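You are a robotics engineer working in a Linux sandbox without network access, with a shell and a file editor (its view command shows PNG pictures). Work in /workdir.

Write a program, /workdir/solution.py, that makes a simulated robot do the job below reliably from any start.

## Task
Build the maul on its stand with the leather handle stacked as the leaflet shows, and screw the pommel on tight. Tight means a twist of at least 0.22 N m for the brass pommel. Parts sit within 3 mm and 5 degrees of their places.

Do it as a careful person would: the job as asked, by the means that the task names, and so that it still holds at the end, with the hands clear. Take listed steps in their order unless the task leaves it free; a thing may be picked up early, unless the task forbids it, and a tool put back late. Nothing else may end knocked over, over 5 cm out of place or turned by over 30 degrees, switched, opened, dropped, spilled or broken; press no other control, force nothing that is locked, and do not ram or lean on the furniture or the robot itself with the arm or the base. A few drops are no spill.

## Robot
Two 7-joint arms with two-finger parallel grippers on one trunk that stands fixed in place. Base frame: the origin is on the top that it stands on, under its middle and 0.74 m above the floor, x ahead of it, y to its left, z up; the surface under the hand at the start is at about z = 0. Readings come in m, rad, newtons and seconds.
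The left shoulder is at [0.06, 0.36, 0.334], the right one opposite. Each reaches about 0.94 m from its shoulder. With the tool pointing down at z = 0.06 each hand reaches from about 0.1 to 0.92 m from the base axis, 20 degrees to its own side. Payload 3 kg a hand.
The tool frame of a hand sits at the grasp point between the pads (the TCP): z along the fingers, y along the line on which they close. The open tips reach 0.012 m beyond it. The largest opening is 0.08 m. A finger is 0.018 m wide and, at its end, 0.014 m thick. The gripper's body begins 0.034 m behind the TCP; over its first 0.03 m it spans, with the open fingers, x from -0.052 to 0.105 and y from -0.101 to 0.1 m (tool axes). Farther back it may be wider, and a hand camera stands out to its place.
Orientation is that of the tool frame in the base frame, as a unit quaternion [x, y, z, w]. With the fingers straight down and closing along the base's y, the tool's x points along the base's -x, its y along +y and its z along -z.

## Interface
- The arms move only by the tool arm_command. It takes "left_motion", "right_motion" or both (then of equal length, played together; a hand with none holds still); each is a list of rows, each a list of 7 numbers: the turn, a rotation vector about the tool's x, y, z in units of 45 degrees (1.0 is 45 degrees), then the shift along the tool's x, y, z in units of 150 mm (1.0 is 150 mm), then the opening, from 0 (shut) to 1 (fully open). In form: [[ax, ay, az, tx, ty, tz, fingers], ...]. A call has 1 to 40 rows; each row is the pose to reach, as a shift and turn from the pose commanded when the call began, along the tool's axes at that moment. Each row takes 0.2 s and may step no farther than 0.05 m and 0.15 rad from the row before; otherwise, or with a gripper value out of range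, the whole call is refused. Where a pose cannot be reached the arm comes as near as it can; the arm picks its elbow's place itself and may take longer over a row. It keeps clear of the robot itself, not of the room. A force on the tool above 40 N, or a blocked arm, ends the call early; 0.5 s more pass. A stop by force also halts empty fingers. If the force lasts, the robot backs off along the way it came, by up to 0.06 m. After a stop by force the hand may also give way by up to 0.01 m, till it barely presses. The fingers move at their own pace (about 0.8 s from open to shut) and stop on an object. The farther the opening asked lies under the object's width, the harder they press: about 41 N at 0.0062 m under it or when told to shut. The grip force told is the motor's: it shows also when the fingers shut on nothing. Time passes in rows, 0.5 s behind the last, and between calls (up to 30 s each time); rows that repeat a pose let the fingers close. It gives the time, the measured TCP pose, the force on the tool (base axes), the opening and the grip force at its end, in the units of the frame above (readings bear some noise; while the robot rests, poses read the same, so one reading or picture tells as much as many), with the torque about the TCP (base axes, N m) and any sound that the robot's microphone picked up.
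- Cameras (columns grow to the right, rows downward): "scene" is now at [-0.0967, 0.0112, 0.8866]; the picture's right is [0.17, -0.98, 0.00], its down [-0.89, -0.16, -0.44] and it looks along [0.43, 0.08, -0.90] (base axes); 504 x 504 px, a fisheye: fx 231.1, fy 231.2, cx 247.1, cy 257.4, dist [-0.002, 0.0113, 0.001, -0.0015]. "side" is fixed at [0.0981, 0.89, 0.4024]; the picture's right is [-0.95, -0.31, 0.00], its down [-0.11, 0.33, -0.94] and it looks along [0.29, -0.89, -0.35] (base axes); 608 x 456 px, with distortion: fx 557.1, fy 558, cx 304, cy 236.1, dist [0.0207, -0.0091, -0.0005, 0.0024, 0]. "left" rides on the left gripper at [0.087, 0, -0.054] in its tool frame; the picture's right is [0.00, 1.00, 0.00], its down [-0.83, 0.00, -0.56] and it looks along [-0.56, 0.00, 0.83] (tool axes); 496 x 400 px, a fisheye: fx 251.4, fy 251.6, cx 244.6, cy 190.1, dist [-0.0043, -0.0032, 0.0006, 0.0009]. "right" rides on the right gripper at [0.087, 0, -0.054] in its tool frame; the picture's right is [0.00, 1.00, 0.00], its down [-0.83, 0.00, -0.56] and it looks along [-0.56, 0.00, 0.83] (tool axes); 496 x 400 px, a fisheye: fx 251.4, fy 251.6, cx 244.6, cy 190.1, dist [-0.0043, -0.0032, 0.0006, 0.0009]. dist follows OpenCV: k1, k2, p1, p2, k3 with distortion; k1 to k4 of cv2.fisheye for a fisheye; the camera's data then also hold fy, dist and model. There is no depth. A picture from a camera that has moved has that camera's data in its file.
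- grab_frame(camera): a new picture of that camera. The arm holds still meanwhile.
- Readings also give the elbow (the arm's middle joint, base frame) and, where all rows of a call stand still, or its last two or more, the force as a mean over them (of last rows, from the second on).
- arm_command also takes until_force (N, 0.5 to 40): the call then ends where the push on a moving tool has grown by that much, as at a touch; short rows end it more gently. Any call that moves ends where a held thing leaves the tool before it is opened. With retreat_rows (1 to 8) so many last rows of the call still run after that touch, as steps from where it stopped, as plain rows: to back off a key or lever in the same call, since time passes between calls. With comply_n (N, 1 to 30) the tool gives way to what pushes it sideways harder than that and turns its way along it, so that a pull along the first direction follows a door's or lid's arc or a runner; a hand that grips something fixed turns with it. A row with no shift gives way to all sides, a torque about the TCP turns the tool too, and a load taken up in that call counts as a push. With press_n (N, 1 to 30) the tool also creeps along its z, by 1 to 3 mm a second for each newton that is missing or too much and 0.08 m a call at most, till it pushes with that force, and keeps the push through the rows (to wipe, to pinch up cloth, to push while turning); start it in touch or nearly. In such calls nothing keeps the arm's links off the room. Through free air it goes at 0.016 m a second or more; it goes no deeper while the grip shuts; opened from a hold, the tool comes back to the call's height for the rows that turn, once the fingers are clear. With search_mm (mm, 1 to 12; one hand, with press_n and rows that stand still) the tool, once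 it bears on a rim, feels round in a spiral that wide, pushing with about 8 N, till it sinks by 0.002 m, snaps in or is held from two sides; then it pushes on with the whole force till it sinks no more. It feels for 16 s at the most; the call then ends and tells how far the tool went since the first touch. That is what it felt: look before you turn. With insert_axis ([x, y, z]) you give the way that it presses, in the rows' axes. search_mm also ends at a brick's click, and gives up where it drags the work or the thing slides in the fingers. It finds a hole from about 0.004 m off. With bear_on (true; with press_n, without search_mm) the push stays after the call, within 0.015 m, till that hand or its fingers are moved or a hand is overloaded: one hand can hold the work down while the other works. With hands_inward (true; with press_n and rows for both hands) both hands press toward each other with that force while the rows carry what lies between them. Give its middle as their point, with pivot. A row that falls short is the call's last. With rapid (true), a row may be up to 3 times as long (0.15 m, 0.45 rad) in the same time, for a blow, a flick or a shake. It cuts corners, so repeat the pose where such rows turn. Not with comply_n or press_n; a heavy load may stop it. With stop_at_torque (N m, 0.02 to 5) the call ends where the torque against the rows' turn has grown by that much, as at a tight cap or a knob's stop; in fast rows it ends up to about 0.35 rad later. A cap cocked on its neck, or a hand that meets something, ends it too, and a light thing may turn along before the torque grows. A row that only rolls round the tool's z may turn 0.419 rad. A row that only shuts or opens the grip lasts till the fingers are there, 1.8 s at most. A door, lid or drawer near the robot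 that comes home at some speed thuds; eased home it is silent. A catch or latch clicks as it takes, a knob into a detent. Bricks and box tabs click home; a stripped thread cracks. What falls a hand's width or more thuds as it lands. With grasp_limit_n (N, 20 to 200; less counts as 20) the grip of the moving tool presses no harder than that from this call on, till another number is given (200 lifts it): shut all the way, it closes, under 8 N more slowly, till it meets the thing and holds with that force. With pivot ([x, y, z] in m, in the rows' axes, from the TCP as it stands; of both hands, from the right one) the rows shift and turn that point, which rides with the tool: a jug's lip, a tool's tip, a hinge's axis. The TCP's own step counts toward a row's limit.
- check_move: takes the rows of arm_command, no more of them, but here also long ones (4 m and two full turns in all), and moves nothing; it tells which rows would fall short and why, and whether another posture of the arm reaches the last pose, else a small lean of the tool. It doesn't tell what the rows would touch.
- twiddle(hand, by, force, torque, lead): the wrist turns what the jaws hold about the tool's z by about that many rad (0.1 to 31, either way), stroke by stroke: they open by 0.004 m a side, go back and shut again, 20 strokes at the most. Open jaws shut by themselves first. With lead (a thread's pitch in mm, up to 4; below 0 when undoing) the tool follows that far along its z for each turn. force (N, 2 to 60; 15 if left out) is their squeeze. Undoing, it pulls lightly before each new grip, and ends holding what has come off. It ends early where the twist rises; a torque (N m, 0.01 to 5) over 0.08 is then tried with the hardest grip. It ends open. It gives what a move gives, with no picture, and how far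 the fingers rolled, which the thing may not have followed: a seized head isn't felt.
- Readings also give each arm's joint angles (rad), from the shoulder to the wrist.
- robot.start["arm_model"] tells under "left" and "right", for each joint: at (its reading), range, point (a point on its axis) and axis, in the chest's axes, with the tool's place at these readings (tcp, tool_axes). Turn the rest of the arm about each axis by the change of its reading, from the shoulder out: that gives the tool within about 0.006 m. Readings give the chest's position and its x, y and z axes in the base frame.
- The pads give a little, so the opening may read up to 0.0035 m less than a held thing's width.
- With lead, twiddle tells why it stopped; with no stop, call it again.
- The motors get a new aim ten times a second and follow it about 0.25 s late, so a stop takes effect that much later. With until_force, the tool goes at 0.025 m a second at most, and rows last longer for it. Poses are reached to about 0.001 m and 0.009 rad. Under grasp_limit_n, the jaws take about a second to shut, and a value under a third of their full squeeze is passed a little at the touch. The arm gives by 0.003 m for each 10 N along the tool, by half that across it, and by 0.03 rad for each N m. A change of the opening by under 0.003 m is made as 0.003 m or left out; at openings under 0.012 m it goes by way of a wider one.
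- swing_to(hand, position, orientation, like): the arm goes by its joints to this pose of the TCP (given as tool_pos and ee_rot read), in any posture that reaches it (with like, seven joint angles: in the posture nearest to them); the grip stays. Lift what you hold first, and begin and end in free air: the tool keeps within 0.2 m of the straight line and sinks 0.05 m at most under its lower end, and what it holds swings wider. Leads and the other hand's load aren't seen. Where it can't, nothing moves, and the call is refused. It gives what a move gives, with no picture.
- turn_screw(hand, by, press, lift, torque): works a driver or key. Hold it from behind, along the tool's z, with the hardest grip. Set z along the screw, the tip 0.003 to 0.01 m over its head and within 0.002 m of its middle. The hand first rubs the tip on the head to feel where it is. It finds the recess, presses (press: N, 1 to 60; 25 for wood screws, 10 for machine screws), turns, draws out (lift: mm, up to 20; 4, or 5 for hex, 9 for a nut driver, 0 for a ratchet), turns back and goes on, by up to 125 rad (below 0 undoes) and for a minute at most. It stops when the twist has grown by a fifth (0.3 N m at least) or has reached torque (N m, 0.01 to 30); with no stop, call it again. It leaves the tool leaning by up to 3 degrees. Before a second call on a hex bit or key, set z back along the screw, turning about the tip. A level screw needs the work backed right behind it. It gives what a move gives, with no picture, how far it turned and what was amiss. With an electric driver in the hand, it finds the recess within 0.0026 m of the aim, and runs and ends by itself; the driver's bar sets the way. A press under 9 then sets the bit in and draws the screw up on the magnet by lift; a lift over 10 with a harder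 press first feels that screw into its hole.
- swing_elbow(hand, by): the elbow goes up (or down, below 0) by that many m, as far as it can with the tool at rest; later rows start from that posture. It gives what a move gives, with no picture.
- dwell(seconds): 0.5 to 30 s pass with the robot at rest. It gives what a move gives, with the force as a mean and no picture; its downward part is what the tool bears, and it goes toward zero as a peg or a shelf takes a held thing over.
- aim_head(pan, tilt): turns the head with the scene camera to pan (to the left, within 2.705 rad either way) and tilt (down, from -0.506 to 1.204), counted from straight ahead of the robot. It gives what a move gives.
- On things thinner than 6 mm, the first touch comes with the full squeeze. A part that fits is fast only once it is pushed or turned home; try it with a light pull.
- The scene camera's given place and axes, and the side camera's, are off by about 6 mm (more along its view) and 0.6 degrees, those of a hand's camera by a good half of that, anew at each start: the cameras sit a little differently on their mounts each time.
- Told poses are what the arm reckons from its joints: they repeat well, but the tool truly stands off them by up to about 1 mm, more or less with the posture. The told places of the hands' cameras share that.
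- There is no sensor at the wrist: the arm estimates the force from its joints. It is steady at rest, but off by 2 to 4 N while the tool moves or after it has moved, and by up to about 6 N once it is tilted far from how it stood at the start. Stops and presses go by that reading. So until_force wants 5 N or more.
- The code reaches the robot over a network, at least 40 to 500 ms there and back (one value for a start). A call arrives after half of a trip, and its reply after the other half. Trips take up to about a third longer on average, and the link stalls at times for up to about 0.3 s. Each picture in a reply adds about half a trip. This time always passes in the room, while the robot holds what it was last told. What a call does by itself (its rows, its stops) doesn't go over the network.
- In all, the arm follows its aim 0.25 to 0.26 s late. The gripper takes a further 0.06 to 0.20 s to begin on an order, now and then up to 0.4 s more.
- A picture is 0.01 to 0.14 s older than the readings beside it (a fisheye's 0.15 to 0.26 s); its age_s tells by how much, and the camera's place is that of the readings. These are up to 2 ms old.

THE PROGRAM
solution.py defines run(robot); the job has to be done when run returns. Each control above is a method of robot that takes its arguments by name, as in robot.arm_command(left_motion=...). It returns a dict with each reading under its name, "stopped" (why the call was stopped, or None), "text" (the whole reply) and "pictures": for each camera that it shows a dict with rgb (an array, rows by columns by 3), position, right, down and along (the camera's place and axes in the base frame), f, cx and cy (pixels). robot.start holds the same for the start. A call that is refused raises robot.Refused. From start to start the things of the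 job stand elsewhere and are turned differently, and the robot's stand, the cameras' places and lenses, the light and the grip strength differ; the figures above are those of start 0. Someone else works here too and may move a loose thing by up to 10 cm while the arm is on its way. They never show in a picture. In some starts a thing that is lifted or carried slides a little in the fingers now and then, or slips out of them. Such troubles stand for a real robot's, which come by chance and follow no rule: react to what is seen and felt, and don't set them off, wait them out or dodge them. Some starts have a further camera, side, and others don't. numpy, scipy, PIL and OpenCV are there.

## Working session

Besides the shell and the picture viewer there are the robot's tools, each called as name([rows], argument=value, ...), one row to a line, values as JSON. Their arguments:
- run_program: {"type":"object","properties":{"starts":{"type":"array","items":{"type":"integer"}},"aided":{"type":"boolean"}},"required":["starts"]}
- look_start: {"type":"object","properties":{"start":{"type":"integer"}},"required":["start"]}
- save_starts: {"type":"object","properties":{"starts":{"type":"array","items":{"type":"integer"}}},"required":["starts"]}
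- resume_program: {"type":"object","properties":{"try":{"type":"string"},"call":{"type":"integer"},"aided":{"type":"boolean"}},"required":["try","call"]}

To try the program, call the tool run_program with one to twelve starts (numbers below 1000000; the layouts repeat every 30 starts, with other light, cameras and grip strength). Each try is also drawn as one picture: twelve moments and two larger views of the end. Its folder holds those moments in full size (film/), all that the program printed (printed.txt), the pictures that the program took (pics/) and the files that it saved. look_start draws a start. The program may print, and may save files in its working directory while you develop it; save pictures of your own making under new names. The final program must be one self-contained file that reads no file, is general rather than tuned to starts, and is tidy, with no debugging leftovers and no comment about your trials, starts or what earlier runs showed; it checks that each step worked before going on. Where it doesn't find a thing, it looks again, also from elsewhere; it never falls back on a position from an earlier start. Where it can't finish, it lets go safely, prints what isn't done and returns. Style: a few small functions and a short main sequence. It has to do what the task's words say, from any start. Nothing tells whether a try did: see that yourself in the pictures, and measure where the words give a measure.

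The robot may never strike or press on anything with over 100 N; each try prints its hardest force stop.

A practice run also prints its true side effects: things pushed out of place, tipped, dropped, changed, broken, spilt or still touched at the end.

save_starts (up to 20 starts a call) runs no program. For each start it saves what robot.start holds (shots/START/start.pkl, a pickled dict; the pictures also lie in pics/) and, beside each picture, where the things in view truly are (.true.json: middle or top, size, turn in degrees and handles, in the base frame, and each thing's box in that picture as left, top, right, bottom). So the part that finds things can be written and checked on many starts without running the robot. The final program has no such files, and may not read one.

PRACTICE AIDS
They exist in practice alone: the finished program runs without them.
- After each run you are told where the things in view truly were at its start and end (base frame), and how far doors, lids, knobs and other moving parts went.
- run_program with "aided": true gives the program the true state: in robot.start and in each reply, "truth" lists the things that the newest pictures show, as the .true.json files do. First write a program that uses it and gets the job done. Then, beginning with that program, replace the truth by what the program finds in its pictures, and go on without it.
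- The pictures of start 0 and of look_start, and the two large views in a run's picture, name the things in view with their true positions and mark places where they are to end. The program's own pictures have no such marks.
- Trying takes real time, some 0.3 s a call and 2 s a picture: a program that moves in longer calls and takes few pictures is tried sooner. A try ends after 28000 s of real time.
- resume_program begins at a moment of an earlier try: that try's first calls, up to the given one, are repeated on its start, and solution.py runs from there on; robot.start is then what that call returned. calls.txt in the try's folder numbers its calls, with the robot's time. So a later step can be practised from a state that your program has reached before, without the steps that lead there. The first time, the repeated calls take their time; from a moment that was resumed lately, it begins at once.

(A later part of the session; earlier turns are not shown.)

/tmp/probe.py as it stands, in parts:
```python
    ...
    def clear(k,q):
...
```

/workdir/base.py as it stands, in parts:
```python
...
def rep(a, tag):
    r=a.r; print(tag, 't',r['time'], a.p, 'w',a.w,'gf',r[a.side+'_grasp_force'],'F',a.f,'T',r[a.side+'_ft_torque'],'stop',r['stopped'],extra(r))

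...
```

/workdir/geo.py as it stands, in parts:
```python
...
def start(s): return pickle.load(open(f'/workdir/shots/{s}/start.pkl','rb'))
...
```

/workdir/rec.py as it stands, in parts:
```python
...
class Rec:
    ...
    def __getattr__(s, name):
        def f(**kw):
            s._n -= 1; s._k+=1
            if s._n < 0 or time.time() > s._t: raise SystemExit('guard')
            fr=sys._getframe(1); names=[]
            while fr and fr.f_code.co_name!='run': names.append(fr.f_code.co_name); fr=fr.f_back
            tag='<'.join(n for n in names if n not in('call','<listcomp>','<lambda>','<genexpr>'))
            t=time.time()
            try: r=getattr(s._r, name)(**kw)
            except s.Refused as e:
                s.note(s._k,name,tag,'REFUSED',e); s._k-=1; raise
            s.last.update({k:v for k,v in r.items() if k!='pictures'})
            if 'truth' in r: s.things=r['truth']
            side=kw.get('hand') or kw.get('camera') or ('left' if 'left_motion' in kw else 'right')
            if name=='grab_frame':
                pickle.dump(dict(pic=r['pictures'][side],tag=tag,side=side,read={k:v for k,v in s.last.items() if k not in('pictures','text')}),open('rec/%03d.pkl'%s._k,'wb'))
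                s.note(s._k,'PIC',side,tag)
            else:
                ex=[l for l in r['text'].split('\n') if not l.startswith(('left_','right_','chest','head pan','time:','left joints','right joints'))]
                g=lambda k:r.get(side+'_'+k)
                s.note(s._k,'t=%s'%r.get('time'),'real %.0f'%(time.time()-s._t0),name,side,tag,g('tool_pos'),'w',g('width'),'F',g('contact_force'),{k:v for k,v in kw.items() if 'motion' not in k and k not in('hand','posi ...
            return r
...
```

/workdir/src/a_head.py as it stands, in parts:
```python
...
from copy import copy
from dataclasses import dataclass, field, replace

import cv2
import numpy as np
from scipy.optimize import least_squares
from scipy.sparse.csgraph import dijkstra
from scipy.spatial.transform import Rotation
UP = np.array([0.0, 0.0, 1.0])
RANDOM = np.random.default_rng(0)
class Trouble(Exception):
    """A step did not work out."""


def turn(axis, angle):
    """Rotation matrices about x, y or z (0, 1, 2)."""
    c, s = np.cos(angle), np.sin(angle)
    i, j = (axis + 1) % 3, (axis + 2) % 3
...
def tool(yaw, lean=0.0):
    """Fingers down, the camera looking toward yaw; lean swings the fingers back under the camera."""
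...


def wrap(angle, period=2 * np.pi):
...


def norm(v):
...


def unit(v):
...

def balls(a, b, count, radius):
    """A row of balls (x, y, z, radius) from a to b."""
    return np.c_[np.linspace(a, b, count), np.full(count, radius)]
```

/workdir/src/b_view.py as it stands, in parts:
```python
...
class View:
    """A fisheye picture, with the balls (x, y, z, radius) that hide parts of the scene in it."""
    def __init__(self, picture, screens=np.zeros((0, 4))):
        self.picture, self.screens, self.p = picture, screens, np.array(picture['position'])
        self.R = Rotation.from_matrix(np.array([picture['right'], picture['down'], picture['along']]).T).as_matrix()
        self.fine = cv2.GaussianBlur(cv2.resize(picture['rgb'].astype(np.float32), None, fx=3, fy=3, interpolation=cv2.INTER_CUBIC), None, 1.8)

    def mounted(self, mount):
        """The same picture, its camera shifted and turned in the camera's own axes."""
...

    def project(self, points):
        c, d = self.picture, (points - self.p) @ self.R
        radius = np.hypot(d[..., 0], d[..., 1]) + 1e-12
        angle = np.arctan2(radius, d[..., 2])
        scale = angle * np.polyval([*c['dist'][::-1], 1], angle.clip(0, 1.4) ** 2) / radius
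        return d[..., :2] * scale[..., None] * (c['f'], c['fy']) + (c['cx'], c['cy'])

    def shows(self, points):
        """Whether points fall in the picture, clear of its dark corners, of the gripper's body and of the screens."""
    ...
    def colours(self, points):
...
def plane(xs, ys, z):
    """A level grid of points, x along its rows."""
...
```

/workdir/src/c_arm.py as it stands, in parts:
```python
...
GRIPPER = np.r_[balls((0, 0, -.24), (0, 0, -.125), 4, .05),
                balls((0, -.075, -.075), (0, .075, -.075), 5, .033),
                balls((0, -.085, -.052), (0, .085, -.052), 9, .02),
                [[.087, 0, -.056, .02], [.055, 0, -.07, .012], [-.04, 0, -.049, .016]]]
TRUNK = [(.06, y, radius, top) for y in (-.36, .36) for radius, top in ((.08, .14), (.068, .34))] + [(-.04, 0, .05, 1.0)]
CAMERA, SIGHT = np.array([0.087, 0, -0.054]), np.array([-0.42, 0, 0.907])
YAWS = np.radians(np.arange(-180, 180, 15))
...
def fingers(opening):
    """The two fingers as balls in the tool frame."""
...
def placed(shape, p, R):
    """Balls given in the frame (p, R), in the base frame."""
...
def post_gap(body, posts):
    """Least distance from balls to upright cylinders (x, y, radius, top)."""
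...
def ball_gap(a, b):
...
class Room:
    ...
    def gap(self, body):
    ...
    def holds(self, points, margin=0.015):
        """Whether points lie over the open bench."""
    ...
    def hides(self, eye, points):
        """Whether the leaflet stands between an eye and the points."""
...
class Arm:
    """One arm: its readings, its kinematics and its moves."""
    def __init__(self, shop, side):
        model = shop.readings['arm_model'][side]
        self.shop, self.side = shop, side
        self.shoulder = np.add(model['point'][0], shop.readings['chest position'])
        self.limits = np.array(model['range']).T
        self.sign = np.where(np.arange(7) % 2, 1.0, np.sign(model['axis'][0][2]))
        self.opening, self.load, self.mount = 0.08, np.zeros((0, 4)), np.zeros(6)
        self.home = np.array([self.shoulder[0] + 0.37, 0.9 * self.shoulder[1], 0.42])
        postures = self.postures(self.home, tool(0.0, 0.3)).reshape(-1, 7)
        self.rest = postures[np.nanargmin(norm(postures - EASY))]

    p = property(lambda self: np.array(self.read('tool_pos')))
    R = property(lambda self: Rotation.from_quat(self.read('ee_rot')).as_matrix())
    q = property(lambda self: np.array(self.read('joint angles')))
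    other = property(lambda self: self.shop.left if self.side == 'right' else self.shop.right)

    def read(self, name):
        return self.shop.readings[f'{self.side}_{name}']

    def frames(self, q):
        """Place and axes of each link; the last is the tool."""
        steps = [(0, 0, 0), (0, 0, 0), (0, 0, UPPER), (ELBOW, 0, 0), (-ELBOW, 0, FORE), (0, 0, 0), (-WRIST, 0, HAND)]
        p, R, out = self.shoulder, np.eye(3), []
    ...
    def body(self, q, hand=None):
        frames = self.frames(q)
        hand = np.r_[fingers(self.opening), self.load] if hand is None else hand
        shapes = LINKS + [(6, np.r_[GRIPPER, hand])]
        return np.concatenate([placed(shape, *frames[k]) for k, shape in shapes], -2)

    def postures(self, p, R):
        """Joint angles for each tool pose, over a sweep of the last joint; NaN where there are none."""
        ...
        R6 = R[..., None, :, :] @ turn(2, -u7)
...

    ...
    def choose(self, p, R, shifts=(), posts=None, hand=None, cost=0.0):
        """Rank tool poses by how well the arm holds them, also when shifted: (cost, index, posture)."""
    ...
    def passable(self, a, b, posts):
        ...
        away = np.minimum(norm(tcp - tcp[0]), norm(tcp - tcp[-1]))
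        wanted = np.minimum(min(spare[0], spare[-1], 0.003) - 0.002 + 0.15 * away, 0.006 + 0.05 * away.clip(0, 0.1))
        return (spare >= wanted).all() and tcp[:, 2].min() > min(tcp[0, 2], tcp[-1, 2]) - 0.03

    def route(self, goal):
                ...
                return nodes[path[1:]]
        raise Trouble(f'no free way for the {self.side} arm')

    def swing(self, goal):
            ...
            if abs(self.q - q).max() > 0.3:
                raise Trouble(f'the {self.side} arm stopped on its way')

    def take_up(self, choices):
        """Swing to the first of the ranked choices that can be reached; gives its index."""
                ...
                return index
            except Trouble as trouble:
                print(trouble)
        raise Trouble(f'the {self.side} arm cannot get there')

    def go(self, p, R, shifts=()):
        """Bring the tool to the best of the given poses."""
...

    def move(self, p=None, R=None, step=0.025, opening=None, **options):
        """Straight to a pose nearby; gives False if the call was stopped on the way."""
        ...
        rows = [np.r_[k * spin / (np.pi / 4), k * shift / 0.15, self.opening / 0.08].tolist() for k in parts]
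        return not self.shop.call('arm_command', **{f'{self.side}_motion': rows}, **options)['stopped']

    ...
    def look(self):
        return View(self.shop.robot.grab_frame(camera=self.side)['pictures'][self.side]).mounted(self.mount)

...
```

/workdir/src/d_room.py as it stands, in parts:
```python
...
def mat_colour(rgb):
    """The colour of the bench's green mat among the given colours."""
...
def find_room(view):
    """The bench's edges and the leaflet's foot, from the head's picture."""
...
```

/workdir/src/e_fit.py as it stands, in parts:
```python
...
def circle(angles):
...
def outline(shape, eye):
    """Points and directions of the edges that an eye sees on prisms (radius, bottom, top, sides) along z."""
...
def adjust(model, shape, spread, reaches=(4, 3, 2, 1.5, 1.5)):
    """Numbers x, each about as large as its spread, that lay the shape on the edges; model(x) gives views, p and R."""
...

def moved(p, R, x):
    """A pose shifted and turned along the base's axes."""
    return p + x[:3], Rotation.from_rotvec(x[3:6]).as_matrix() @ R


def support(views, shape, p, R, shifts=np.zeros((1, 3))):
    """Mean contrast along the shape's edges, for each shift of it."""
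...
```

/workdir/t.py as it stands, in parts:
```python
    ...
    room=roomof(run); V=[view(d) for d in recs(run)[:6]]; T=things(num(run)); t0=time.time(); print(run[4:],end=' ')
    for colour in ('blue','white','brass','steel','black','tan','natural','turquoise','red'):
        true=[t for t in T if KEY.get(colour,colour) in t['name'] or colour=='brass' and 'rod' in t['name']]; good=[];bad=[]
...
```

View /workdir/v/m.png

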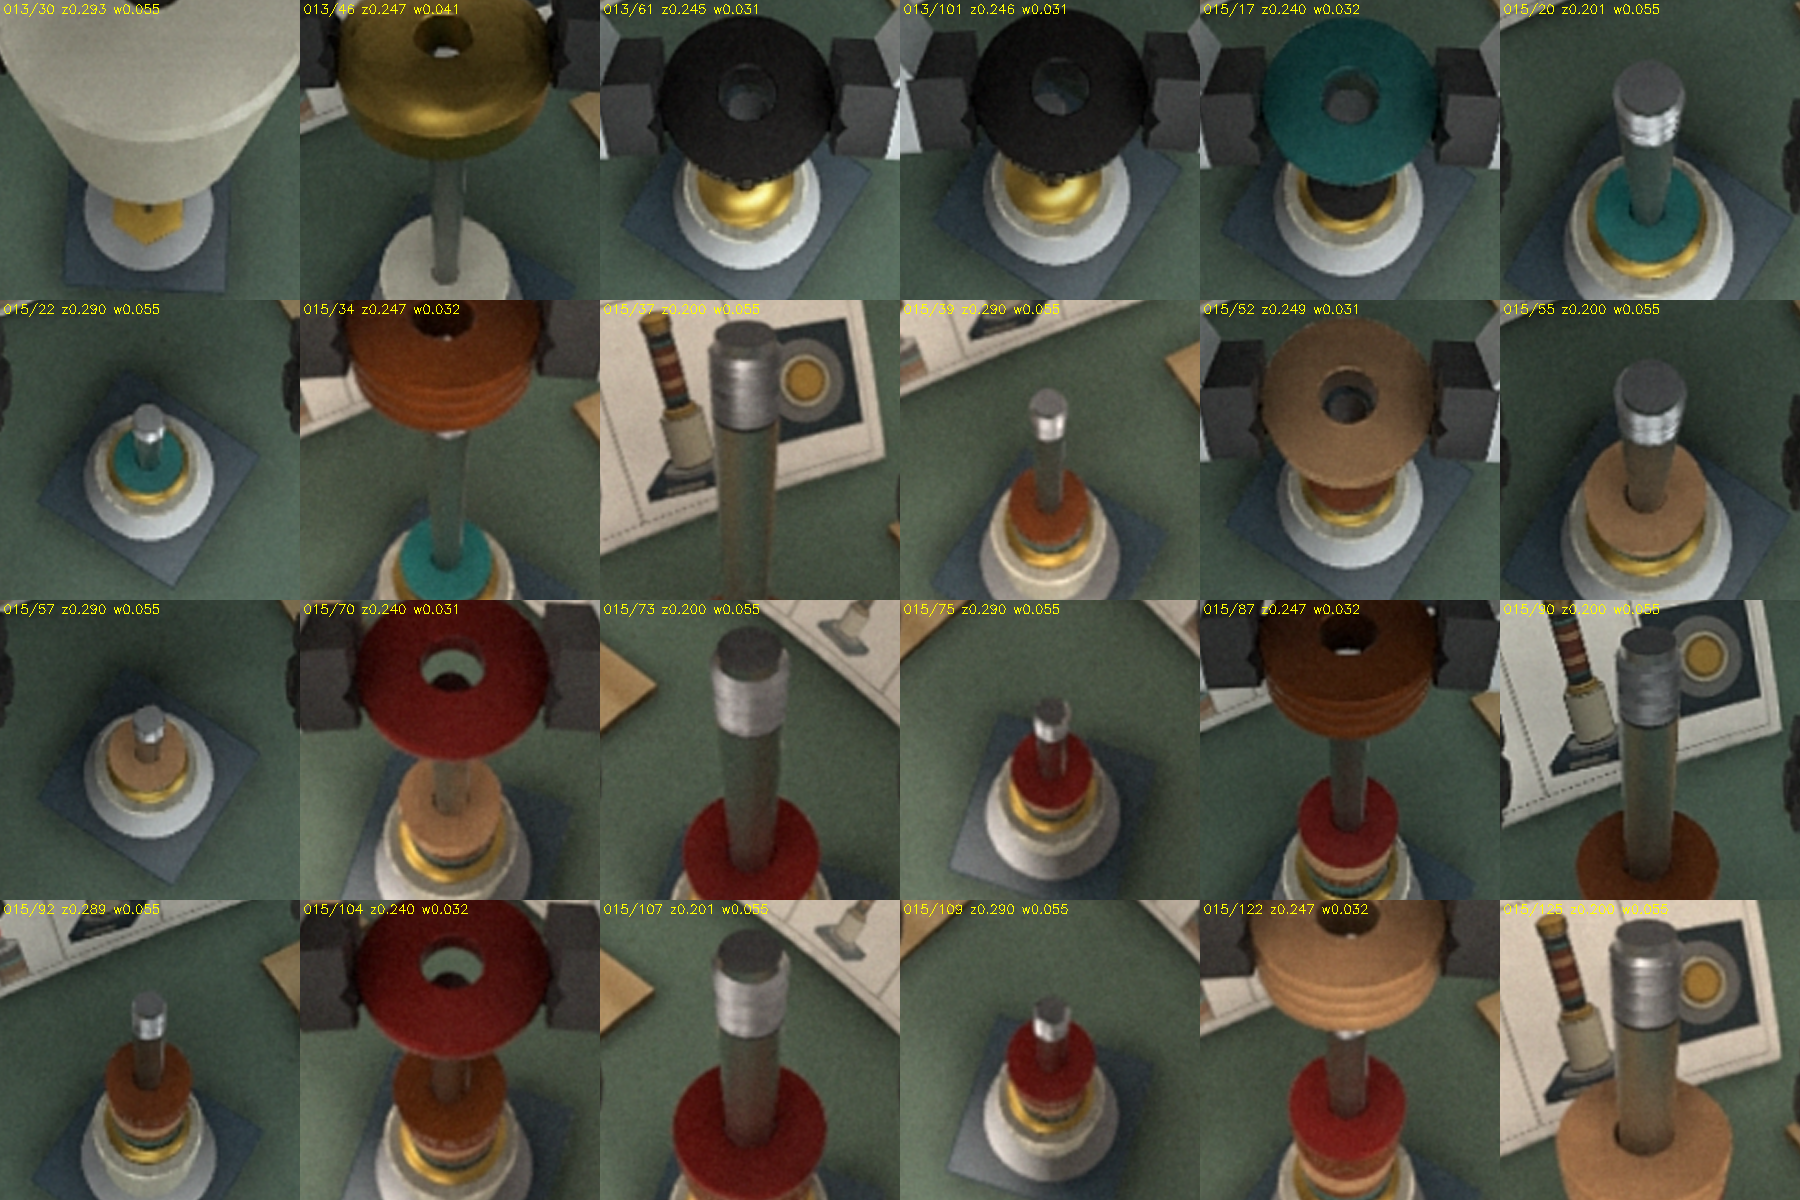

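```bash
cd /workdir && python3 - <<'E'
import re
s=open('src/a_head.py').read()
s=s.replace("from dataclasses import dataclass, field, replace\n","from dataclasses import dataclass, field, replace\nfrom itertools import permutations\n").replace("from scipy.optimize import least_squares\n","")
s=s.replace('''    """A step did not work out."""
''','''    """A step did not work out."""


class Blocked(Trouble):
    """An arm cannot go this way."""
''')
s=s.replace('''def balls(''','''def angle_between(A, B):
    return np.arccos((((A * B).sum((-1, -2)) - 1) / 2).clip(-1, 1))


def pairs(a, b):
    """All pairs of the entries of a and b, as two arrays."""
    i, j = np.indices((len(a), len(b))).reshape(2, -1)
    return np.asarray(a)[i], np.asarray(b)[j]


def balls(''')
open('src/a_head.py','w').write(s)

s=open('src/b_view.py').read()
s=s.replace('''    def project(self''','''    def behind(self, screens):
        view = copy(self)
        view.screens = np.r_[self.screens, screens]
        return view

    def project(self''')
s=s.replace("        self.picture, self.screens, self.p = picture, screens, np.array(picture['position'])","        self.picture, self.screens, self.p, self.mat = picture, screens, np.array(picture['position']), None")
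open('src/b_view.py','w').write(s)

s=open('src/c_arm.py').read()
s=s.replace("self.opening, self.load, self.mount = 0.08, np.zeros((0, 4)), np.zeros(6)","self.opening, self.held, self.mount = 0.08, None, np.zeros(6)")
s=s.replace("""        self.home = np.array([self.shoulder[0] + 0.37, 0.9 * self.shoulder[1], 0.42])
        postures = self.postures(self.home, tool(0.0, 0.3)).reshape(-1, 7)""","""        postures = self.postures(self.shoulder * (1, 0.9, 1) + (0.37, 0, 0.09), tool(0.0, 0.3))""")
s=s.replace("""    other = property(""","""    load = property(lambda self: self.held.balls() if self.held else np.zeros((0, 4)))
    other = property(""")
s=s.replace("0.006 + 0.05 * away.clip(0, 0.1))","0.006 + 0.1 * away.clip(0, 0.1))")
s=s.replace("raise Trouble(f'no free way","raise Blocked(f'no free way").replace("raise Trouble(f'the {self.side} arm stopped","raise Blocked(f'the {self.side} arm stopped").replace("except Trouble as trouble:\n                print(trouble)","except Blocked as trouble:\n                print(trouble)")
a=s.index('    def go(self')
s=s[:a]+'''    def move(self, p, R=None, step=0.025, **options):
        """Straight to a pose nearby; tells whether the tool got there."""
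        R = self.R if R is None else R
        shift, spin = self.R.T @ (p - self.p), Rotation.from_matrix(self.R.T @ R).as_rotvec()
        count = int(np.clip(np.ceil(max(norm(shift) / step, norm(spin) / 0.12)), 1, 39))
        parts = [*np.arange(1, count + 1) / count, 1.0]
        rows = [np.r_[k * spin / (np.pi / 4), k * shift / 0.15, self.opening / 0.08].tolist() for k in parts]
        self.shop.call('arm_command', **{f'{self.side}_motion': rows}, **options)
        return norm(self.p - p) < 0.003 and angle_between(self.R, R) < 0.05

    def reach(self, p, R=None, **options):
        if not self.move(p, R, **options):
            raise Trouble(f'the {self.side} hand fell short')

    def grip(self, opening):
        """Open or shut the fingers; gives the opening they come to."""
        self.opening, self.held = opening, None
        self.shop.call('arm_command', **{f'{self.side}_motion': [[0.0] * 6 + [opening / 0.08]]})
        return self.read('width')

    def look(self):
        hand = placed(fingers(self.read('width') + 0.002) * (1, 1, 1, 1.2), self.p, self.R)
        picture = self.shop.robot.grab_frame(camera=self.side)['pictures'][self.side]
        view = View(picture, np.r_[hand, self.body(self.q)[:6], self.other.body(self.other.q)]).mounted(self.mount)
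        bench = self.shop.room.grid(0.0)[::5, ::5]
        view.mat = mat_colour(view.colours(bench[view.behind(placed(self.load, self.p, self.R)).shows(bench)]))
        return view

    def look_at(self, point, distance, yaws=YAWS, leans=(0.25, 0.45, 0.65), cost=0.0):
        """Bring the camera to that distance from a point, and take a picture."""
        R = tool(*pairs(yaws, leans))
        self.take_up(self.choose(point - R @ (CAMERA + distance * SIGHT), R, cost=cost))
        return self.look()
'''
s=s.replace("hand = np.r_[fingers(self.opening), self.load] if hand is None else hand","hand = np.r_[fingers(self.read('width')), self.load] if hand is None else hand")
s=s.replace("    def postures(self, p, R):","    def postures(self, p, R):")
open('src/c_arm.py','w').write(s)

s=open('src/e_fit.py').read()
s=s.replace('''def moved(p, R, x):
    """A pose shifted and turned along the base's axes."""
    return p + x[:3], Rotation.from_rotvec(x[3:6]).as_matrix() @ R
''','''def moved(p, R, x, axes=np.eye(3)):
    """A pose shifted along and turned about the given axes."""
    return p + axes @ x[:3], Rotation.from_rotvec(axes @ x[3:6]).as_matrix() @ R
''')
open('src/e_fit.py','w').write(s)
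E
cat > src/f_find.py <<'E'


# ---------------------------------------------------------------- finding things

def ring(height):
    return [(0.0165, 0.0, height, 0), (0.0055, height, height, 0)]


# Colours against the mat's: hue and brightness, then their spreads.
COLOURS = {'mat': (0, 0, 0, .07, .07, .6), 'wood': (.33, -.16, .4, .045, .045, .5), 'blue': (-.03, .23, -.2, .08, .06, .5),
           'natural': (.46, -.2, .55, .04, .045, .45), 'tan': (.75, -.37, .1, .1, .16, .45), 'red': (1.2, .02, .2, .15, .08, .4),
           'turquoise': (-.66, .11, .08, .15, .06, .4), 'brass': (.41, -.62, .35, .06, .12, .6), 'black': (.24, .1, -.8, .07, .07, .25),
           'steel': (.18, .14, .45, .05, .04, .4), 'white': (.21, .045, .72, .04, .04, .3)}
# Each kind's colour and its prisms; one without height is a mere outline.
KINDS = {'stand': ('blue', [(0.0425, 0.025, 0.025, 0), (0.0225, 0.025, 0.025, 6)]),
         'rod': ('brass', [(0.022, 0.0, 0.009, 6), (0.005, 0.009, 0.205, 0), (0.004, 0.207, 0.207, 0)]),
         'head': ('white', [(0.0275, 0.0, 0.069, 0), (0.0055, 0.07, 0.07, 0)]),
         'bolster': ('brass', [(0.021, 0.0, 0.0075, 0), (0.0055, 0.011, 0.011, 0)]),
         'pommel': ('brass', [(0.018, 0.0, 0.016, 0)]),
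         'washer': ('steel', ring(0.003)),
         **{f'{colour} disc': (colour, ring(0.0118)) for colour in ('black', 'tan', 'natural')},
         **{f'{colour} spacer': (colour, ring(0.005)) for colour in ('turquoise', 'red')}}
# Height, inner and outer radius and least score of the colour patches unlike a disc's.
PATCHES = {'white': (0.07, 0.007, 0.025, 0.25), 'brass': (0.017, 0.0, 0.018, 0.15), 'blue': (0.018, 0.044, 0.056, 0.25)}
BOARD, PEG, CELL = 0.009, 0.017, 0.002


@dataclass(eq=False)
class Thing:
    """Something on the bench: the middle of its underside, its axes and how well it was seen."""
    kind: str
    p: np.ndarray
    R: np.ndarray = field(default_factory=lambda: np.eye(3))
    score: float = 0.0
    extra: tuple = ()

    colour = property(lambda self: KINDS[self.kind][0])
    shape = property(lambda self: [*KINDS[self.kind][1], *self.extra])
    radius = property(lambda self: self.shape[0][0])
    width = property(lambda self: 0.01 if self.kind == 'rod' else 2 * self.radius)
    height = property(lambda self: self.shape[-1][2])
    axis = property(lambda self: self.R[:, 2])
    tilt = property(lambda self: np.arccos(self.R[2, 2].clip(-1, 1)))
    top = property(lambda self: self.p + self.height * self.axis)

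    def balls(self):
        return np.concatenate([balls(self.p + low * self.axis, self.p + high * self.axis, 2 + int((high - low) / 0.015), radius)
                               for radius, low, high, _ in self.shape if high > low])

    def posts(self):
        x, y, z, radius = self.balls().T
        return np.c_[x, y, radius, z + radius * np.sin(self.tilt)]

    def within(self, p, R):
        """The thing, given in the base frame, in the frame (p, R)."""
        return replace(self, p=R.T @ (self.p - p), R=R.T @ self.R)

    def out_of(self, p, R):
        """The thing, given in the frame (p, R), in the base frame."""
        return replace(self, p=p + R @ self.p, R=R @ self.R)


def colour_gaps(view, rgb):
    """How far colours in a picture lie from each named one."""
    table = np.array(list(COLOURS.values()), np.float32)
    features = np.concatenate([hue(rgb) - hue(view.mat), np.log((rgb.max(-1, keepdims=True) + 4).clip(1) / (view.mat[1] + 4))], -1)
    return sum(((features[..., k, None] - table[:, k]) / table[:, 3 + k]) ** 2 for k in range(3))


def colour_maps(views, room, grid):
    """For each colour, the share of the views that show it at the grid's points; and where any view sees."""
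    votes, weights = np.zeros(grid.shape[:2] + (len(COLOURS),), np.float32), np.zeros(grid.shape[:2], np.float32)
    for view in views:
        seen = (unit(view.p - grid)[..., 2] > 0.5) & ~room.hides(view.p, grid)
        seen[seen] = view.shows(grid[seen])
        gaps = colour_gaps(view, view.colours(grid[seen]))
        weight = (view.p[2] / norm(view.p - grid[seen])) ** 4
        votes[seen, gaps.argmin(-1)] += weight * (gaps.min(-1) < 16)
        weights[seen] += weight
    return dict(zip(COLOURS, np.moveaxis(votes, -1, 0) / (weights + 1e-6))), weights > 0


def sightings(views, room, colours, middle=(0, 0), reach=1.0):
    """For each colour, its patches of a part's size with bare bench around them: (score, point), the best first."""
    cells = np.arange(-45, 46) * CELL
    radius, maps, found = np.hypot(*np.meshgrid(cells, cells)), {}, {}
    for colour in colours:
        z, inner, outer, least = PATCHES.get(colour, (0.017, 0.006, 0.016, 0.3))
        grid = room.grid(z, middle, reach)
        if z not in maps:
            maps[z] = *colour_maps(views, room, grid), room.holds(grid)
        shares, seen, allowed = maps[z]
        inside, around = (inner <= radius) & (radius < outer), abs(radius - 1.35 * outer - 0.005) < 0.004
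        clutter = 0.5 + 0.5 * seen - shares['mat'] - shares['wood'] + shares[colour]
        score = cv2.filter2D(shares[colour], -1, inside / inside.sum()) - 0.6 * cv2.filter2D(clutter, -1, around / around.sum())
        score, found[colour] = cv2.GaussianBlur(score, None, 1) * allowed, []
        while score.max() > least and len(found[colour]) < 5:
            point = grid.reshape(-1, 3)[score.argmax()]
            found[colour].append((score.max(), point))
            score[norm(grid - point) < 1.9 * outer] = 0
    return found


def refine(views, thing, spread, axes=np.eye(3), reaches=(4, 3, 2, 1.5)):
    """The thing, its pose adjusted to the pictures' edges within the given spreads of shift and turn."""
    x = adjust(lambda x: (views, *moved(thing.p, thing.R, x, axes)), thing.shape, np.array(spread), reaches)
    p, R = moved(thing.p, thing.R, x, axes)
    return replace(thing, p=p, R=R, score=support(views, thing.shape, p, R)[0])


def best_shift(views, thing, reach, step, axes=np.eye(3)):
    """The thing, shifted along the first two axes to where the pictures bear it out best."""
    steps = np.arange(-reach, reach + 1e-6, step)
    shifts = plane(steps, steps, 0.0).reshape(-1, 3) @ axes.T
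    scores = support(views, thing.shape, thing.p, thing.R, shifts)
    return replace(thing, p=thing.p + shifts[scores.argmax()], score=scores.max())


def best(things):
    return max(things, key=lambda thing: thing.score)


def ranked(things):
    return sorted(things, key=lambda thing: -thing.score)


def fit_rod(views, rod):
    """The rod whose brass foot was seen near its place, standing or lying."""
    guesses = [replace(rod, p=np.r_[rod.p[:2], z], R=turn(2, yaw)) for z in (0.0, BOARD) for yaw in np.radians([0, 20, 40])]
    middle, across = np.r_[rod.p[:2], 0.023], np.linspace(-0.009, 0.009, 13)[:, None]
    for tilt in np.radians([88, 95, 103, 111]):
        lying = [replace(rod, p=middle - 0.0045 * R[:, 2], R=R) for R in turn(2, np.radians(np.arange(0, 360, 3))) @ turn(1, tilt)]
        guesses += ranked(replace(g, score=support(views, g.shape[1:], g.p, g.R, across * g.R[:, 1]).max()) for g in lying)[:2]
    guesses = ranked(best_shift(views, guess, 0.012, 0.0015) for guess in guesses)
    return best(refine(views, guess, [.004, .004, .002, .05, .05, .2]) for guess in guesses[:5])


def fit_stand(views, stand):
    guesses = [replace(stand, p=np.r_[stand.p[:2], 0.0], R=turn(2, yaw)) for yaw in np.radians(np.arange(0, 60, 10))]
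    return refine(views, best(best_shift(views, guess, 0.009, 0.0015) for guess in guesses), [.004, .004, 0, 0, 0, .1])


def fit_part(views, part):
    """A round part whose top was seen near its place: flat on the mat, a board or a peg, or leaning on an edge."""
    eye = views[0].p
    step = norm(eye - part.p) / 170

    def guess(R, lift):
        top = eye + (part.p - eye) * (eye[2] - lift - part.height * R[2, 2]) / (eye[2] - part.p[2])
        return best_shift(views, replace(part, p=top - part.height * R[:, 2], R=R), 8 * step, step)
    flat = best(refine(views, guess(np.eye(3), z), [.002, .002, .001, .01, .01, 0]) for z in (0.0, BOARD, PEG))
    leaning = ranked(guess(turn(2, yaw) @ turn(1, tilt), part.radius * np.sin(tilt)) for yaw in YAWS[::3] for tilt in (0.28, 0.5))
    leaning = best(refine(views, guess, [.003, .003, .003, .15, .15, 0]) for guess in leaning[:4])
    return leaning if leaning.tilt > 0.14 and leaning.score > flat.score + 0.01 else flat


def fit(views, thing):
    """The thing as the nearest pictures show it, close to its given place."""
    views = sorted((view for view in views if view.shows(thing.p[None])[0]), key=lambda view: norm(view.p - thing.p))[:3]
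    return {'rod': fit_rod, 'stand': fit_stand}.get(thing.kind, fit_part)(views, thing) if views else thing
E
cat > src/g_shop.py <<'E'


# ---------------------------------------------------------------- the bench and what is on it

LEAFLET = ['rod', 'head', 'bolster', 'black disc', 'turquoise spacer', 'tan disc', 'natural disc', 'red spacer', 'tan disc',
           'red spacer', 'natural disc', 'tan disc', 'turquoise spacer', 'black disc', 'washer', 'pommel']
SOCKET, RIM, TIP = 0.018, 0.025, 0.225


class Shop:
    """The robot, and what it knows of the bench."""

    def __init__(self, robot):
        self.robot, self.readings = robot, dict(robot.start)
        self.room = find_room(View(robot.start['pictures']['scene']))
        self.arms = self.left, self.right = Arm(self, 'left'), Arm(self, 'right')
        self.maul, self.level, self.built = Thing('stand', np.zeros(3)), SOCKET, []
        self.loose, self.surveyed, self.heights, self.spots = [], False, None, None

    def call(self, name, **arguments):
        try:
            reply = getattr(self.robot, name)(**arguments)
        except self.robot.Refused as refusal:
            raise Blocked(str(refusal)) from None
        self.readings.update(reply)
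        for arm in self.arms:
            if arm.held and arm.read('width') < 0.6 * arm.held.width:
                kind, arm.held = arm.held.kind, None
                raise Trouble(f'the {kind} slipped out of the fingers')
        return reply

    def posts(self, but=None):
        """Upright cylinders that hold all things on the bench."""
        x, y, _ = self.maul.p
        maul = [(x, y, 0.06, RIM), (x, y, 0.028, self.level), (x, y, 0.006, TIP if self.built else RIM)]
        if not self.surveyed:
            return np.array([(0.35, 0.0, 1.0, TIP)])
        return np.concatenate([thing.posts() for thing in self.loose if thing is not but] + [maul] * (but is not self.maul) + [np.zeros((0, 4))])

    def floor(self, points):
        """The height of the bench, a board or the stand under points."""
        cells = ((points[..., :2] - self.room.grid(0.0)[0, 0, :2]) / CELL).round().astype(int).clip(0, np.subtract(self.heights.shape, 1))
        return self.heights[cells[..., 0], cells[..., 1]]

    def add(self, kind):
        """Note that a part has come to rest on the maul."""
        prisms = [(radius, self.level + low, self.level + high, sides) for radius, low, high, sides in KINDS[kind][1]]
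        self.maul = replace(self.maul, extra=(*self.maul.extra, *prisms))
        self.level = prisms[0 if kind == 'rod' else -1][2]
        self.built.append(kind)

    def chart(self, views):
        """Map the boards, the stand and the free spots on the mat."""
        grid = self.room.grid(BOARD)
        shares = colour_maps(views, self.room, grid)[0]
        self.heights = np.zeros(grid.shape[:2], np.float32)
        for colour, height, area in (('wood', BOARD, 2500), ('blue', RIM, 1000)):
            patches = cv2.morphologyEx((shares[colour] > 0.5).astype(np.uint8), cv2.MORPH_OPEN, np.ones((3, 3)))
            for edge in cv2.findContours(patches, cv2.RETR_EXTERNAL, cv2.CHAIN_APPROX_SIMPLE)[0]:
                if cv2.contourArea(edge) > area:
                    cv2.fillConvexPoly(self.heights, cv2.convexHull(edge), height)
        self.heights = cv2.dilate(self.heights, np.ones((3, 3)))
        bare = cv2.morphologyEx((shares['mat'] > 0.5).astype(np.uint8), cv2.MORPH_CLOSE, np.ones((4, 4)))
        free = (CELL * cv2.distanceTransform(bare, cv2.DIST_L2, 3) > 0.04) & self.room.holds(grid, 0.07)
        self.spots = grid[::15, ::15][free[::15, ::15]] * (1, 1, 0)

    def take_stock(self, views):
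        """Find the stand and the parts that are still loose."""
        stands = sightings(views, self.room, ['blue'])['blue']
        if not stands:
            raise Trouble('the stand is not in view')
        self.maul = fit(views, replace(self.maul, p=stands[0][1]))
        views = [view.behind(self.maul.balls()) for view in views] if self.built else views
        self.chart(views)
        wanted = LEAFLET[len(self.built):]
        self.loose = []
        for colour, found in sightings(views, self.room, {KINDS[kind][0] for kind in wanted}).items():
            kinds = [kind for kind in wanted if KINDS[kind][0] == colour]
            found = [(score, point) for score, point in found if norm((point - self.maul.p)[:2]) > 0.05][:len(kinds) + 1]
            fits = [{kind: fit(views, Thing(kind, point)) for kind in set(kinds)} for _, point in found]
            merit = [{kind: thing.score + 0.3 * score for kind, thing in one.items()} for one, (score, _) in zip(fits, found)]
            slots = kinds + [None] * (len(found) - len(kinds))
            chosen = max(permutations(slots, len(found)), key=lambda order: sum(m.get(kind, 0) for m, kind in zip(merit, order)))
            self.loose += [replace(one[kind], score=m[kind]) for one, m, kind in zip(fits, merit, chosen) if kind]
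        self.surveyed = True


def raise_hands(shop):
    """Draw the hands straight up from the work, and bring the arms to rest."""
    for arm in shop.arms:
        if arm.p[2] < TIP + 0.05:
            arm.move(np.r_[arm.p[:2], TIP + 0.06], until_force=15 if arm.p[2] < 0 else 40)
    for arm in shop.arms:
        arm.swing(arm.rest)


def survey(shop, offset=0.0):
    """Look the whole bench over with the hands' cameras; gives each arm's pictures."""
    left, right = shop.room.left, shop.room.right
    aims = {shop.left: [(0.5, left - 0.22), (0.3, left - 0.13), (0.3, left - 0.42)],
            shop.right: [(0.33, right + 0.22), (0.17, -0.14), (0.4, right + 0.48)]}
    shop.surveyed = False
    views = {arm: [arm.look_at(np.r_[point + offset * RANDOM.normal(size=2), 0.0], 0.39) for point in aims[arm]] for arm in shop.arms}
    shop.take_stock(sum(views.values(), []))
    return views


def calibrate(shop, arm, views):
    """Find how a hand's camera sits on its mount, from the stand seen from several sides; gives the pictures put right."""
    sign = np.sign(arm.shoulder[1])
    close = []
    for yaw, lean in ((1.5, 0.0), (0.5, 0.75), (-0.7, 0.0), (0.3, -0.15)):
        yaws, leans = pairs(YAWS, (-0.15, 0.0, 0.25, 0.5, 0.75))
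        cost = 4 * wrap(yaws + sign * yaw) ** 2 + 12 * (leans - lean) ** 2
        close.append(arm.look_at(shop.maul.p + RIM * UP, 0.18, YAWS, leans[:5], cost))
    stand, used = shop.maul, close + views

    def model(x):
        return [view.mounted(x[6:]) for view in used], *moved(stand.p, stand.R, x)
    x = adjust(model, stand.shape, np.array([.004, .004, .001, 0, 0, .05] + [.003] * 3 + [.006] * 3), (9, 7, 5, 3, 2, 1.5, 1.5))
    used, p, R = model(x)
    scores = [support([view], stand.shape, p, R)[0] for view in used[:len(close)]]
    NOTE('calib', arm.side, x * 1e3, scores)
    if min(scores) < 0.4:
        raise Trouble('the pictures of the stand do not agree')
    arm.mount += x[6:]
    return used[len(close):]


def prepare(shop):
    views = survey(shop)
    shop.take_stock(sum((calibrate(shop, arm, views[arm]) for arm in shop.arms[::-1]), []))
E
cat > src/h_hold.py <<'E'


# ---------------------------------------------------------------- picking up and setting down

LEANS = np.radians([0, 15, 30, 42])
DEPTHS = {'rod': 0.018, 'head': 0.008, 'pommel': 0.002}
HOVER, PLAY = 0.05, 0.014


def finger_ends(width, p, R):
    """The corners of the finger tips, shut on that width and opened from it."""
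    corners = [(x, side * (width / 2 + y), 0.012, 0) for x in (-0.009, 0.009) for side in (-1, 1) for y in (0, PLAY / 2 + 0.014)]
    return placed(np.array(corners), p, R)[..., :3]


def top_grips(thing):
    """Tool poses that take a standing thing from above, and their costs."""
    yaws, leans = pairs(YAWS, LEANS)
    p = thing.top - DEPTHS.get(thing.kind, -0.001) * thing.axis
    return np.tile(p, (len(yaws), 1)), thing.R @ tool(yaws, leans), 1.5 * leans ** 2


def side_grips(rod):
    """Tool poses that take the lying rod by its shaft or foot; those that can stand it up cost least."""
    frame = turn(2, np.arctan2(rod.axis[1], rod.axis[0])) @ turn(1, rod.tilt)
    along, leans = pairs([0.03, 0.05, 0.07, 0.085, 0.1, 0.12], np.radians([80, 87, 100, 115, 130, -66, -75, -90, -105, -120, -135, -150]))
    upright = (abs(leans) < 1.55) & (along > np.where(leans > 0, 0.06, 0.09))
    shaft = rod.p + along[:, None] * rod.axis, frame @ tool(np.pi * (leans > 0), leans), 3.0 * ~upright + 15 * abs(along - 0.06)
    rolls, pitches = pairs([-np.pi / 2, np.pi / 2], [-0.3, 0.0, 0.3])
    R = frame @ tool(np.pi, np.pi / 2) @ turn(2, rolls) @ turn(1, pitches)
    foot = rod.p + 0.0045 * rod.axis - 0.022 * R[..., 2], R, 5 + abs(pitches)
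    return [np.concatenate(both) for both in zip(shaft, foot)]


def grips(shop, thing):
    """The grips on a thing, drawn back till the fingers clear the bench: poses, costs and the way out."""
    standing = thing.tilt < 0.8
    p, R, cost = top_grips(thing) if standing else side_grips(thing)
    way = thing.axis if standing else UP
    ends = finger_ends(thing.width, p, R)
    lift = (shop.floor(ends) + 0.002 - ends[..., 2]).max(-1).clip(0) / way[2]
    if standing:
        rim = thing.height if thing.kind == 'rod' else thing.shape[0][2]
        hold = rim - ((ends - thing.p) @ way).min(-1) - lift
    else:
        hold = 0.012 - lift
    p = p + lift[:, None] * way
    good = (hold > 0.0035) & (standing | (ball_gap(placed(GRIPPER, p, R), thing.balls()) > 0))
    return p[good], R[good], (cost + 300 * (0.01 - hold).clip(0))[good], way


def approach(shop, thing):
    """Bring the better placed hand over a thing; gives the arm and two pictures from different places."""
    p, R, cost, way = grips(shop, thing)
    plans = []
    for arm in sorted(shop.arms, key=lambda arm: norm(arm.shoulder - thing.p)):
        aside = HOVER * way + 0.03 * UP + 0.055 * unit((arm.shoulder + (0.35, 0, 0) - thing.p) * (1, 1, 0))
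        choices = arm.choose(p + aside, R, [HOVER * way - aside, -aside], shop.posts(thing), fingers(thing.width + PLAY), cost + 1.5 * len(plans))
        plans.append((choices[0][0] if choices else np.inf, arm, choices))
        if plans[0][0] < 1.5:
            break
    _, arm, choices = min(plans, key=lambda plan: plan[0])
    arm.opening = 0.08
    k = arm.take_up(choices)
    views = [arm.look()]
    arm.reach(p[k] + HOVER * way, R[k])
    return arm, [arm.look()] + views


def recognise(shop, thing, views):
    """Bring a loose thing's pose up to date from close pictures."""
    found = sightings(views, shop.room, [thing.colour], thing.p[:2], 0.08)[thing.colour]
    near = [point for _, point in found if norm((point - thing.p)[:2]) < 0.035]
    seen = best([fit(views, replace(thing, p=point)) for point in near] + [replace(thing, score=0.0)])
    NOTE('seen', thing.kind, seen, views, thing)
    if seen.score < 0.33:
        raise Trouble(f'the {thing.kind} is not where it was')
    thing.p, thing.R = seen.p, seen.R


def pick(shop, thing):
    """Take a loose thing and lift it; gives the arm that holds it."""
    for _ in range(3):
        arm, views = approach(shop, thing)
        recognise(shop, thing, views)
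        p, R, cost, way = grips(shop, thing)
        cost = cost + 5 * angle_between(R, arm.R)
        near = np.nonzero((angle_between(R, arm.R) < 0.3) & (norm(p + HOVER * way - arm.p) < 0.02))[0]
        choices = arm.choose(p[near], R[near], [], shop.posts(thing), fingers(thing.width + PLAY), cost[near])
        if choices:
            break
    else:
        raise Trouble(f'no grip on the {thing.kind}')
    p, R = p[near[choices[0][1]]], R[near[choices[0][1]]]
    arm.opening = thing.width + PLAY
    arm.reach(p + 0.025 * way, R)
    arm.reach(p, R, step=0.004, until_force=8)
    width = arm.grip(0.0)
    if not -0.004 < width - thing.width < 0.002:
        arm.grip(min(max(width, thing.width) + PLAY, 0.08))
        raise Trouble(f'the fingers did not get the {thing.kind}')
    arm.held = thing.within(arm.p, arm.R)
    if thing.tilt < 0.8:
        arm.held.p[1] *= thing.kind == 'rod'
    shop.loose.remove(thing)
    arm.move(arm.p + 0.07 * UP, step=0.015)
    return arm


def carrying(held, p, R):
    """The tool poses that give a held thing these poses."""
    R = R @ held.R.T
    return p - R @ held.p, R


def resting_places(shop, held, tilt):
    """Tool poses that leave a held thing on a free spot of the mat, upright or lying at that tilt."""
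    spots, yaws = pairs(shop.spots[::len(shop.spots) // 40 + 1], YAWS[::2])
    upward = -held.R[2]
    R = turn(2, yaws) @ turn(1, tilt) @ turn(2, np.pi - np.arctan2(upward[1], upward[0]))
    p = spots + 0.022 * np.sin(tilt) * UP
    body = placed(held.within(held.p, held.R).balls(), p, R)
    spare = np.minimum(shop.room.gap(body) - 0.06, post_gap(body, np.r_[shop.posts(), TRUNK]))
    reach = np.minimum(*(norm((spots - arm.shoulder)[:, :2]) for arm in shop.arms))
    good = spare > 0.01
    return *carrying(held, p[good], R[good]), (25 * (0.08 - spare).clip(0) + 15 * (0.33 - reach).clip(0))[good]


def set_down(shop, arm):
    """Leave what a hand holds on the mat: upright if the grip allows it, else lying."""
    held = arm.held
    for tilt in (0.0, np.radians(95)):
        p, R, cost = resting_places(shop, held, tilt)
        away = 0.03 * UP - 0.05 * R[..., 2]
        choices = arm.choose(p + 0.06 * UP, R, [-0.06 * UP, away - 0.06 * UP], hand=fingers(held.width + PLAY), cost=cost)
        if choices:
            break
    k = arm.take_up(choices)
    arm.reach(p[k] + 0.02 * UP, R[k])
    arm.move(p[k] - 0.008 * UP, step=0.002, until_force=6)
    shop.loose.append(held.out_of(arm.p, arm.R))
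    arm.grip(min(held.width + 0.03, 0.08))
    arm.move(arm.p + away[k], step=0.015)


def fetch(shop, kind):
    """Get a part of that kind into a hand from above, standing it up first if it lies."""
    for _ in range(4):
        things = [thing for thing in shop.loose if thing.kind == kind]
        if not things:
            raise Trouble(f'no {kind} in view')
        thing = best(things)
        arm = pick(shop, thing)
        if thing.tilt < 0.8:
            return arm
        set_down(shop, arm)
    raise Trouble(f'the {kind} does not stand')
E
cat > src/i_build.py <<'E'


# ---------------------------------------------------------------- building

def measure(shop, arm):
    """From one picture, bring up to date how the part sits in the fingers and where the maul stands."""
    view, held = arm.look(), arm.held.out_of(arm.p, arm.R)
    tilts = turn(1, np.radians([0, -4, 4, -10, 10, -20, 20]))
    guesses = [best_shift([view], arm.held.out_of(arm.p, arm.R @ tilt), 0.008, 0.0008, arm.R[:, [0, 2, 1]]) for tilt in tilts]
    guesses = [held] + ranked(guesses)[:3]
    fits = [refine([view], guess, [.002, .001, .001, .02, .04, .02], arm.R) for guess in guesses]
    held = best([replace(fits[0], score=fits[0].score + 0.02)] + fits[1:])
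    view = view.behind(held.balls())
    maul = refine([view], best_shift([view], shop.maul, 0.006, 0.001), [.002, .002, 0, 0, 0, .02 * (not shop.built)])
    NOTE('measure', arm, view, held, maul)
    if min(held.score, maul.score) < 0.3:
        raise Trouble(f'the {held.kind} or the stand is not where it should be')
    arm.held, shop.maul = held.within(arm.p, arm.R), maul


def upright(shop, arm):
    """The turn of the held part that is nearest to its present one and fits the stand."""
    R = shop.maul.R @ turn(2, np.radians(np.arange(0, 360, 60 if arm.held.kind == 'rod' else 1)))
    return R[angle_between(R, arm.R @ arm.held.R).argmin()]


def present(shop, arm, mouth, depth):
    """Hold the part a little over and beyond the place where it goes on, so that the camera sees both."""
    held = arm.held
    turns = shop.maul.R @ turn(2, YAWS[::4] if held.kind == 'rod' else YAWS)
    p, R = carrying(held, shop.maul.p + (mouth + 0.015) * UP, turns)
    aside = -(held.radius + 0.028) * unit(R[..., 0] * (1, 1, 0))
    arm.take_up(arm.choose(p + aside, R, [-aside, -aside - (depth + 0.015) * UP], shop.posts(shop.maul), fingers(held.width + PLAY)))


def drop_height(shop, arm):
    """How low the held part's underside may go, for the fingers and the palm to stay clear."""
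    p, R = carrying(arm.held, np.zeros(3), np.eye(3))
    if arm.held.kind in ('rod', 'pommel'):
        return shop.level - 0.002 * (arm.held.kind == 'rod')
    return max(shop.level + 0.0015 - min(finger_ends(arm.held.width, p, R)[:, 2].min(), 0), TIP - 0.025 - p[2])


def put_on(shop, arm):
    """Lower the held part into the socket or onto the rod, feeling round if it meets the rim."""
    mouth, step = (TIP, 0.0025) if shop.built else (RIM, 0.0012)
    for _ in range(2):
        present(shop, arm, mouth, mouth - drop_height(shop, arm))
        measure(shop, arm)
        p, R = carrying(arm.held, shop.maul.p, upright(shop, arm))
        arm.reach(p + (mouth + 0.015) * UP, R)
        for shift in [np.zeros(3), *(step * circle(np.arange(6) * np.pi / 3))]:
            arm.reach(p + shift + (mouth + 0.005) * UP, R)
            arm.move(p + shift + drop_height(shop, arm) * UP, R, step=0.002, until_force=6)
            NOTE('lowered', arm.held.kind, (arm.p - p) * 1e3, arm.read('contact_force'))
            if arm.p[2] - p[2] < mouth - 0.004:
                return
        arm.reach(p + (mouth + 0.015) * UP, R)
    raise Trouble(f'the {arm.held.kind} does not go on')


def lies_on_top(shop, view, kind):
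    """Whether the top of the stack has the colour of that part rather than of the one under it."""
    part = Thing(kind, shop.maul.p + shop.level * UP)
    points = part.p + part.shape[0][2] * UP + 0.7 * part.radius * circle(np.arange(60))
    gaps = dict(zip(COLOURS, colour_gaps(view, np.median(view.colours(points[view.shows(points)]), 0))))
    under = KINDS[(shop.built or ['stand'])[-1]][0]
    NOTE('top', kind, view, gaps[part.colour], gaps[under], min(gaps, key=gaps.get))
    return True


def build_on(shop, kind):
    """Fetch the next part and put it on the maul."""
    arm = fetch(shop, kind)
    put_on(shop, arm)
    arm.grip(min(arm.held.width + 0.02, 0.08))
    arm.reach(np.r_[arm.p[:2], TIP + 0.05])
    if not lies_on_top(shop, arm.look(), kind):
        raise Trouble(f'the {kind} is not on the stack')
    shop.add(kind)


def twist(arm):
    """The torque (N m) that the pommel bears as the hand turns it on a little."""
    idle = arm.read('ft_torque')[2]
    arm.grip(0.0)
    torques = []
    for _ in range(4):
        rows = [[0, 0, angle / (np.pi / 4), 0, 0, 0, 0] for angle in (0.03, 0.06)]
        arm.shop.call('arm_command', **{f'{arm.side}_motion': rows})
        torques.append(arm.read('ft_torque')[2])
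    arm.grip(0.05)
    NOTE('twist', idle, torques)
    return np.mean(torques[1:])


def tighten(shop):
    """Take the pommel from straight above and screw it down till it is tight."""
    R, p = tool(YAWS), shop.maul.p + (TIP + 0.05) * UP
    plans = [(arm.choose(np.tile(p, (len(R), 1)), R, [-0.05 * UP], shop.posts(shop.maul)), arm) for arm in shop.arms]
    choices, arm = min(plans, key=lambda plan: plan[0][0][0] if plan[0] else np.inf)
    R = R[arm.take_up(choices)]
    arm.grip(0.06)
    pommel = Thing('pommel', shop.maul.p + (TIP - 0.007) * UP)
    for height in (0.05, 0.025):
        arm.reach(pommel.top + height * UP, R)
        view = arm.look()
        pommel = refine([view], best_shift([view], pommel, 0.005, 0.0005), [.002, .002, .002, .03, .03, 0])
        NOTE('pommel', view, pommel)
    if pommel.score < 0.3:
        raise Trouble('the pommel is not on the rod')
    arm.reach(pommel.top - 0.002 * UP, R, step=0.004, until_force=8)
    for _ in range(5):
        reply = shop.call('twiddle', hand=arm.side, by=25, force=25, torque=0.4, lead=1.5)
        NOTE('twiddle', reply['stopped'], arm.p)
        if reply['stopped'] and twist(arm) > 0.3:
            arm.reach(arm.p + 0.06 * UP)
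            return
    raise Trouble('the pommel does not get tight')
E
cat > src/z_main.py <<'E'


# ---------------------------------------------------------------- the job

def let_go(shop):
    """Set down whatever a hand still holds, and take the hands away."""
    for arm in shop.arms:
        if arm.held:
            arm.move(arm.p + 0.04 * UP)
            set_down(shop, arm)
        elif arm.opening < 0.02:
            arm.grip(0.05)
    raise_hands(shop)


def persist(shop, step, *arguments):
    """Do a step; if it fails, clear the hands, look at the bench anew and try again."""
    for attempt in range(4):
        try:
            if attempt:
                let_go(shop)
                survey(shop, 0.02 * (attempt - 1))
            return step(shop, *arguments)
        except Trouble as trouble:
            print(f'{trouble}; trying again' if attempt < 3 else trouble)
    raise Trouble('giving up')


def run(robot):
    shop = Shop(robot)
    try:
        persist(shop, prepare)
        for kind in LEAFLET:
            persist(shop, build_on, kind)
        persist(shop, tighten)
        print('The maul is built and its pommel is tight.')
    except Trouble:
        print('Not done:', ', '.join(LEAFLET[len(shop.built):] + ['tightening the pommel']))
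    try:
        let_go(shop)
    except Trouble as trouble:
        print(trouble)
E
```

```text
(no output)
```

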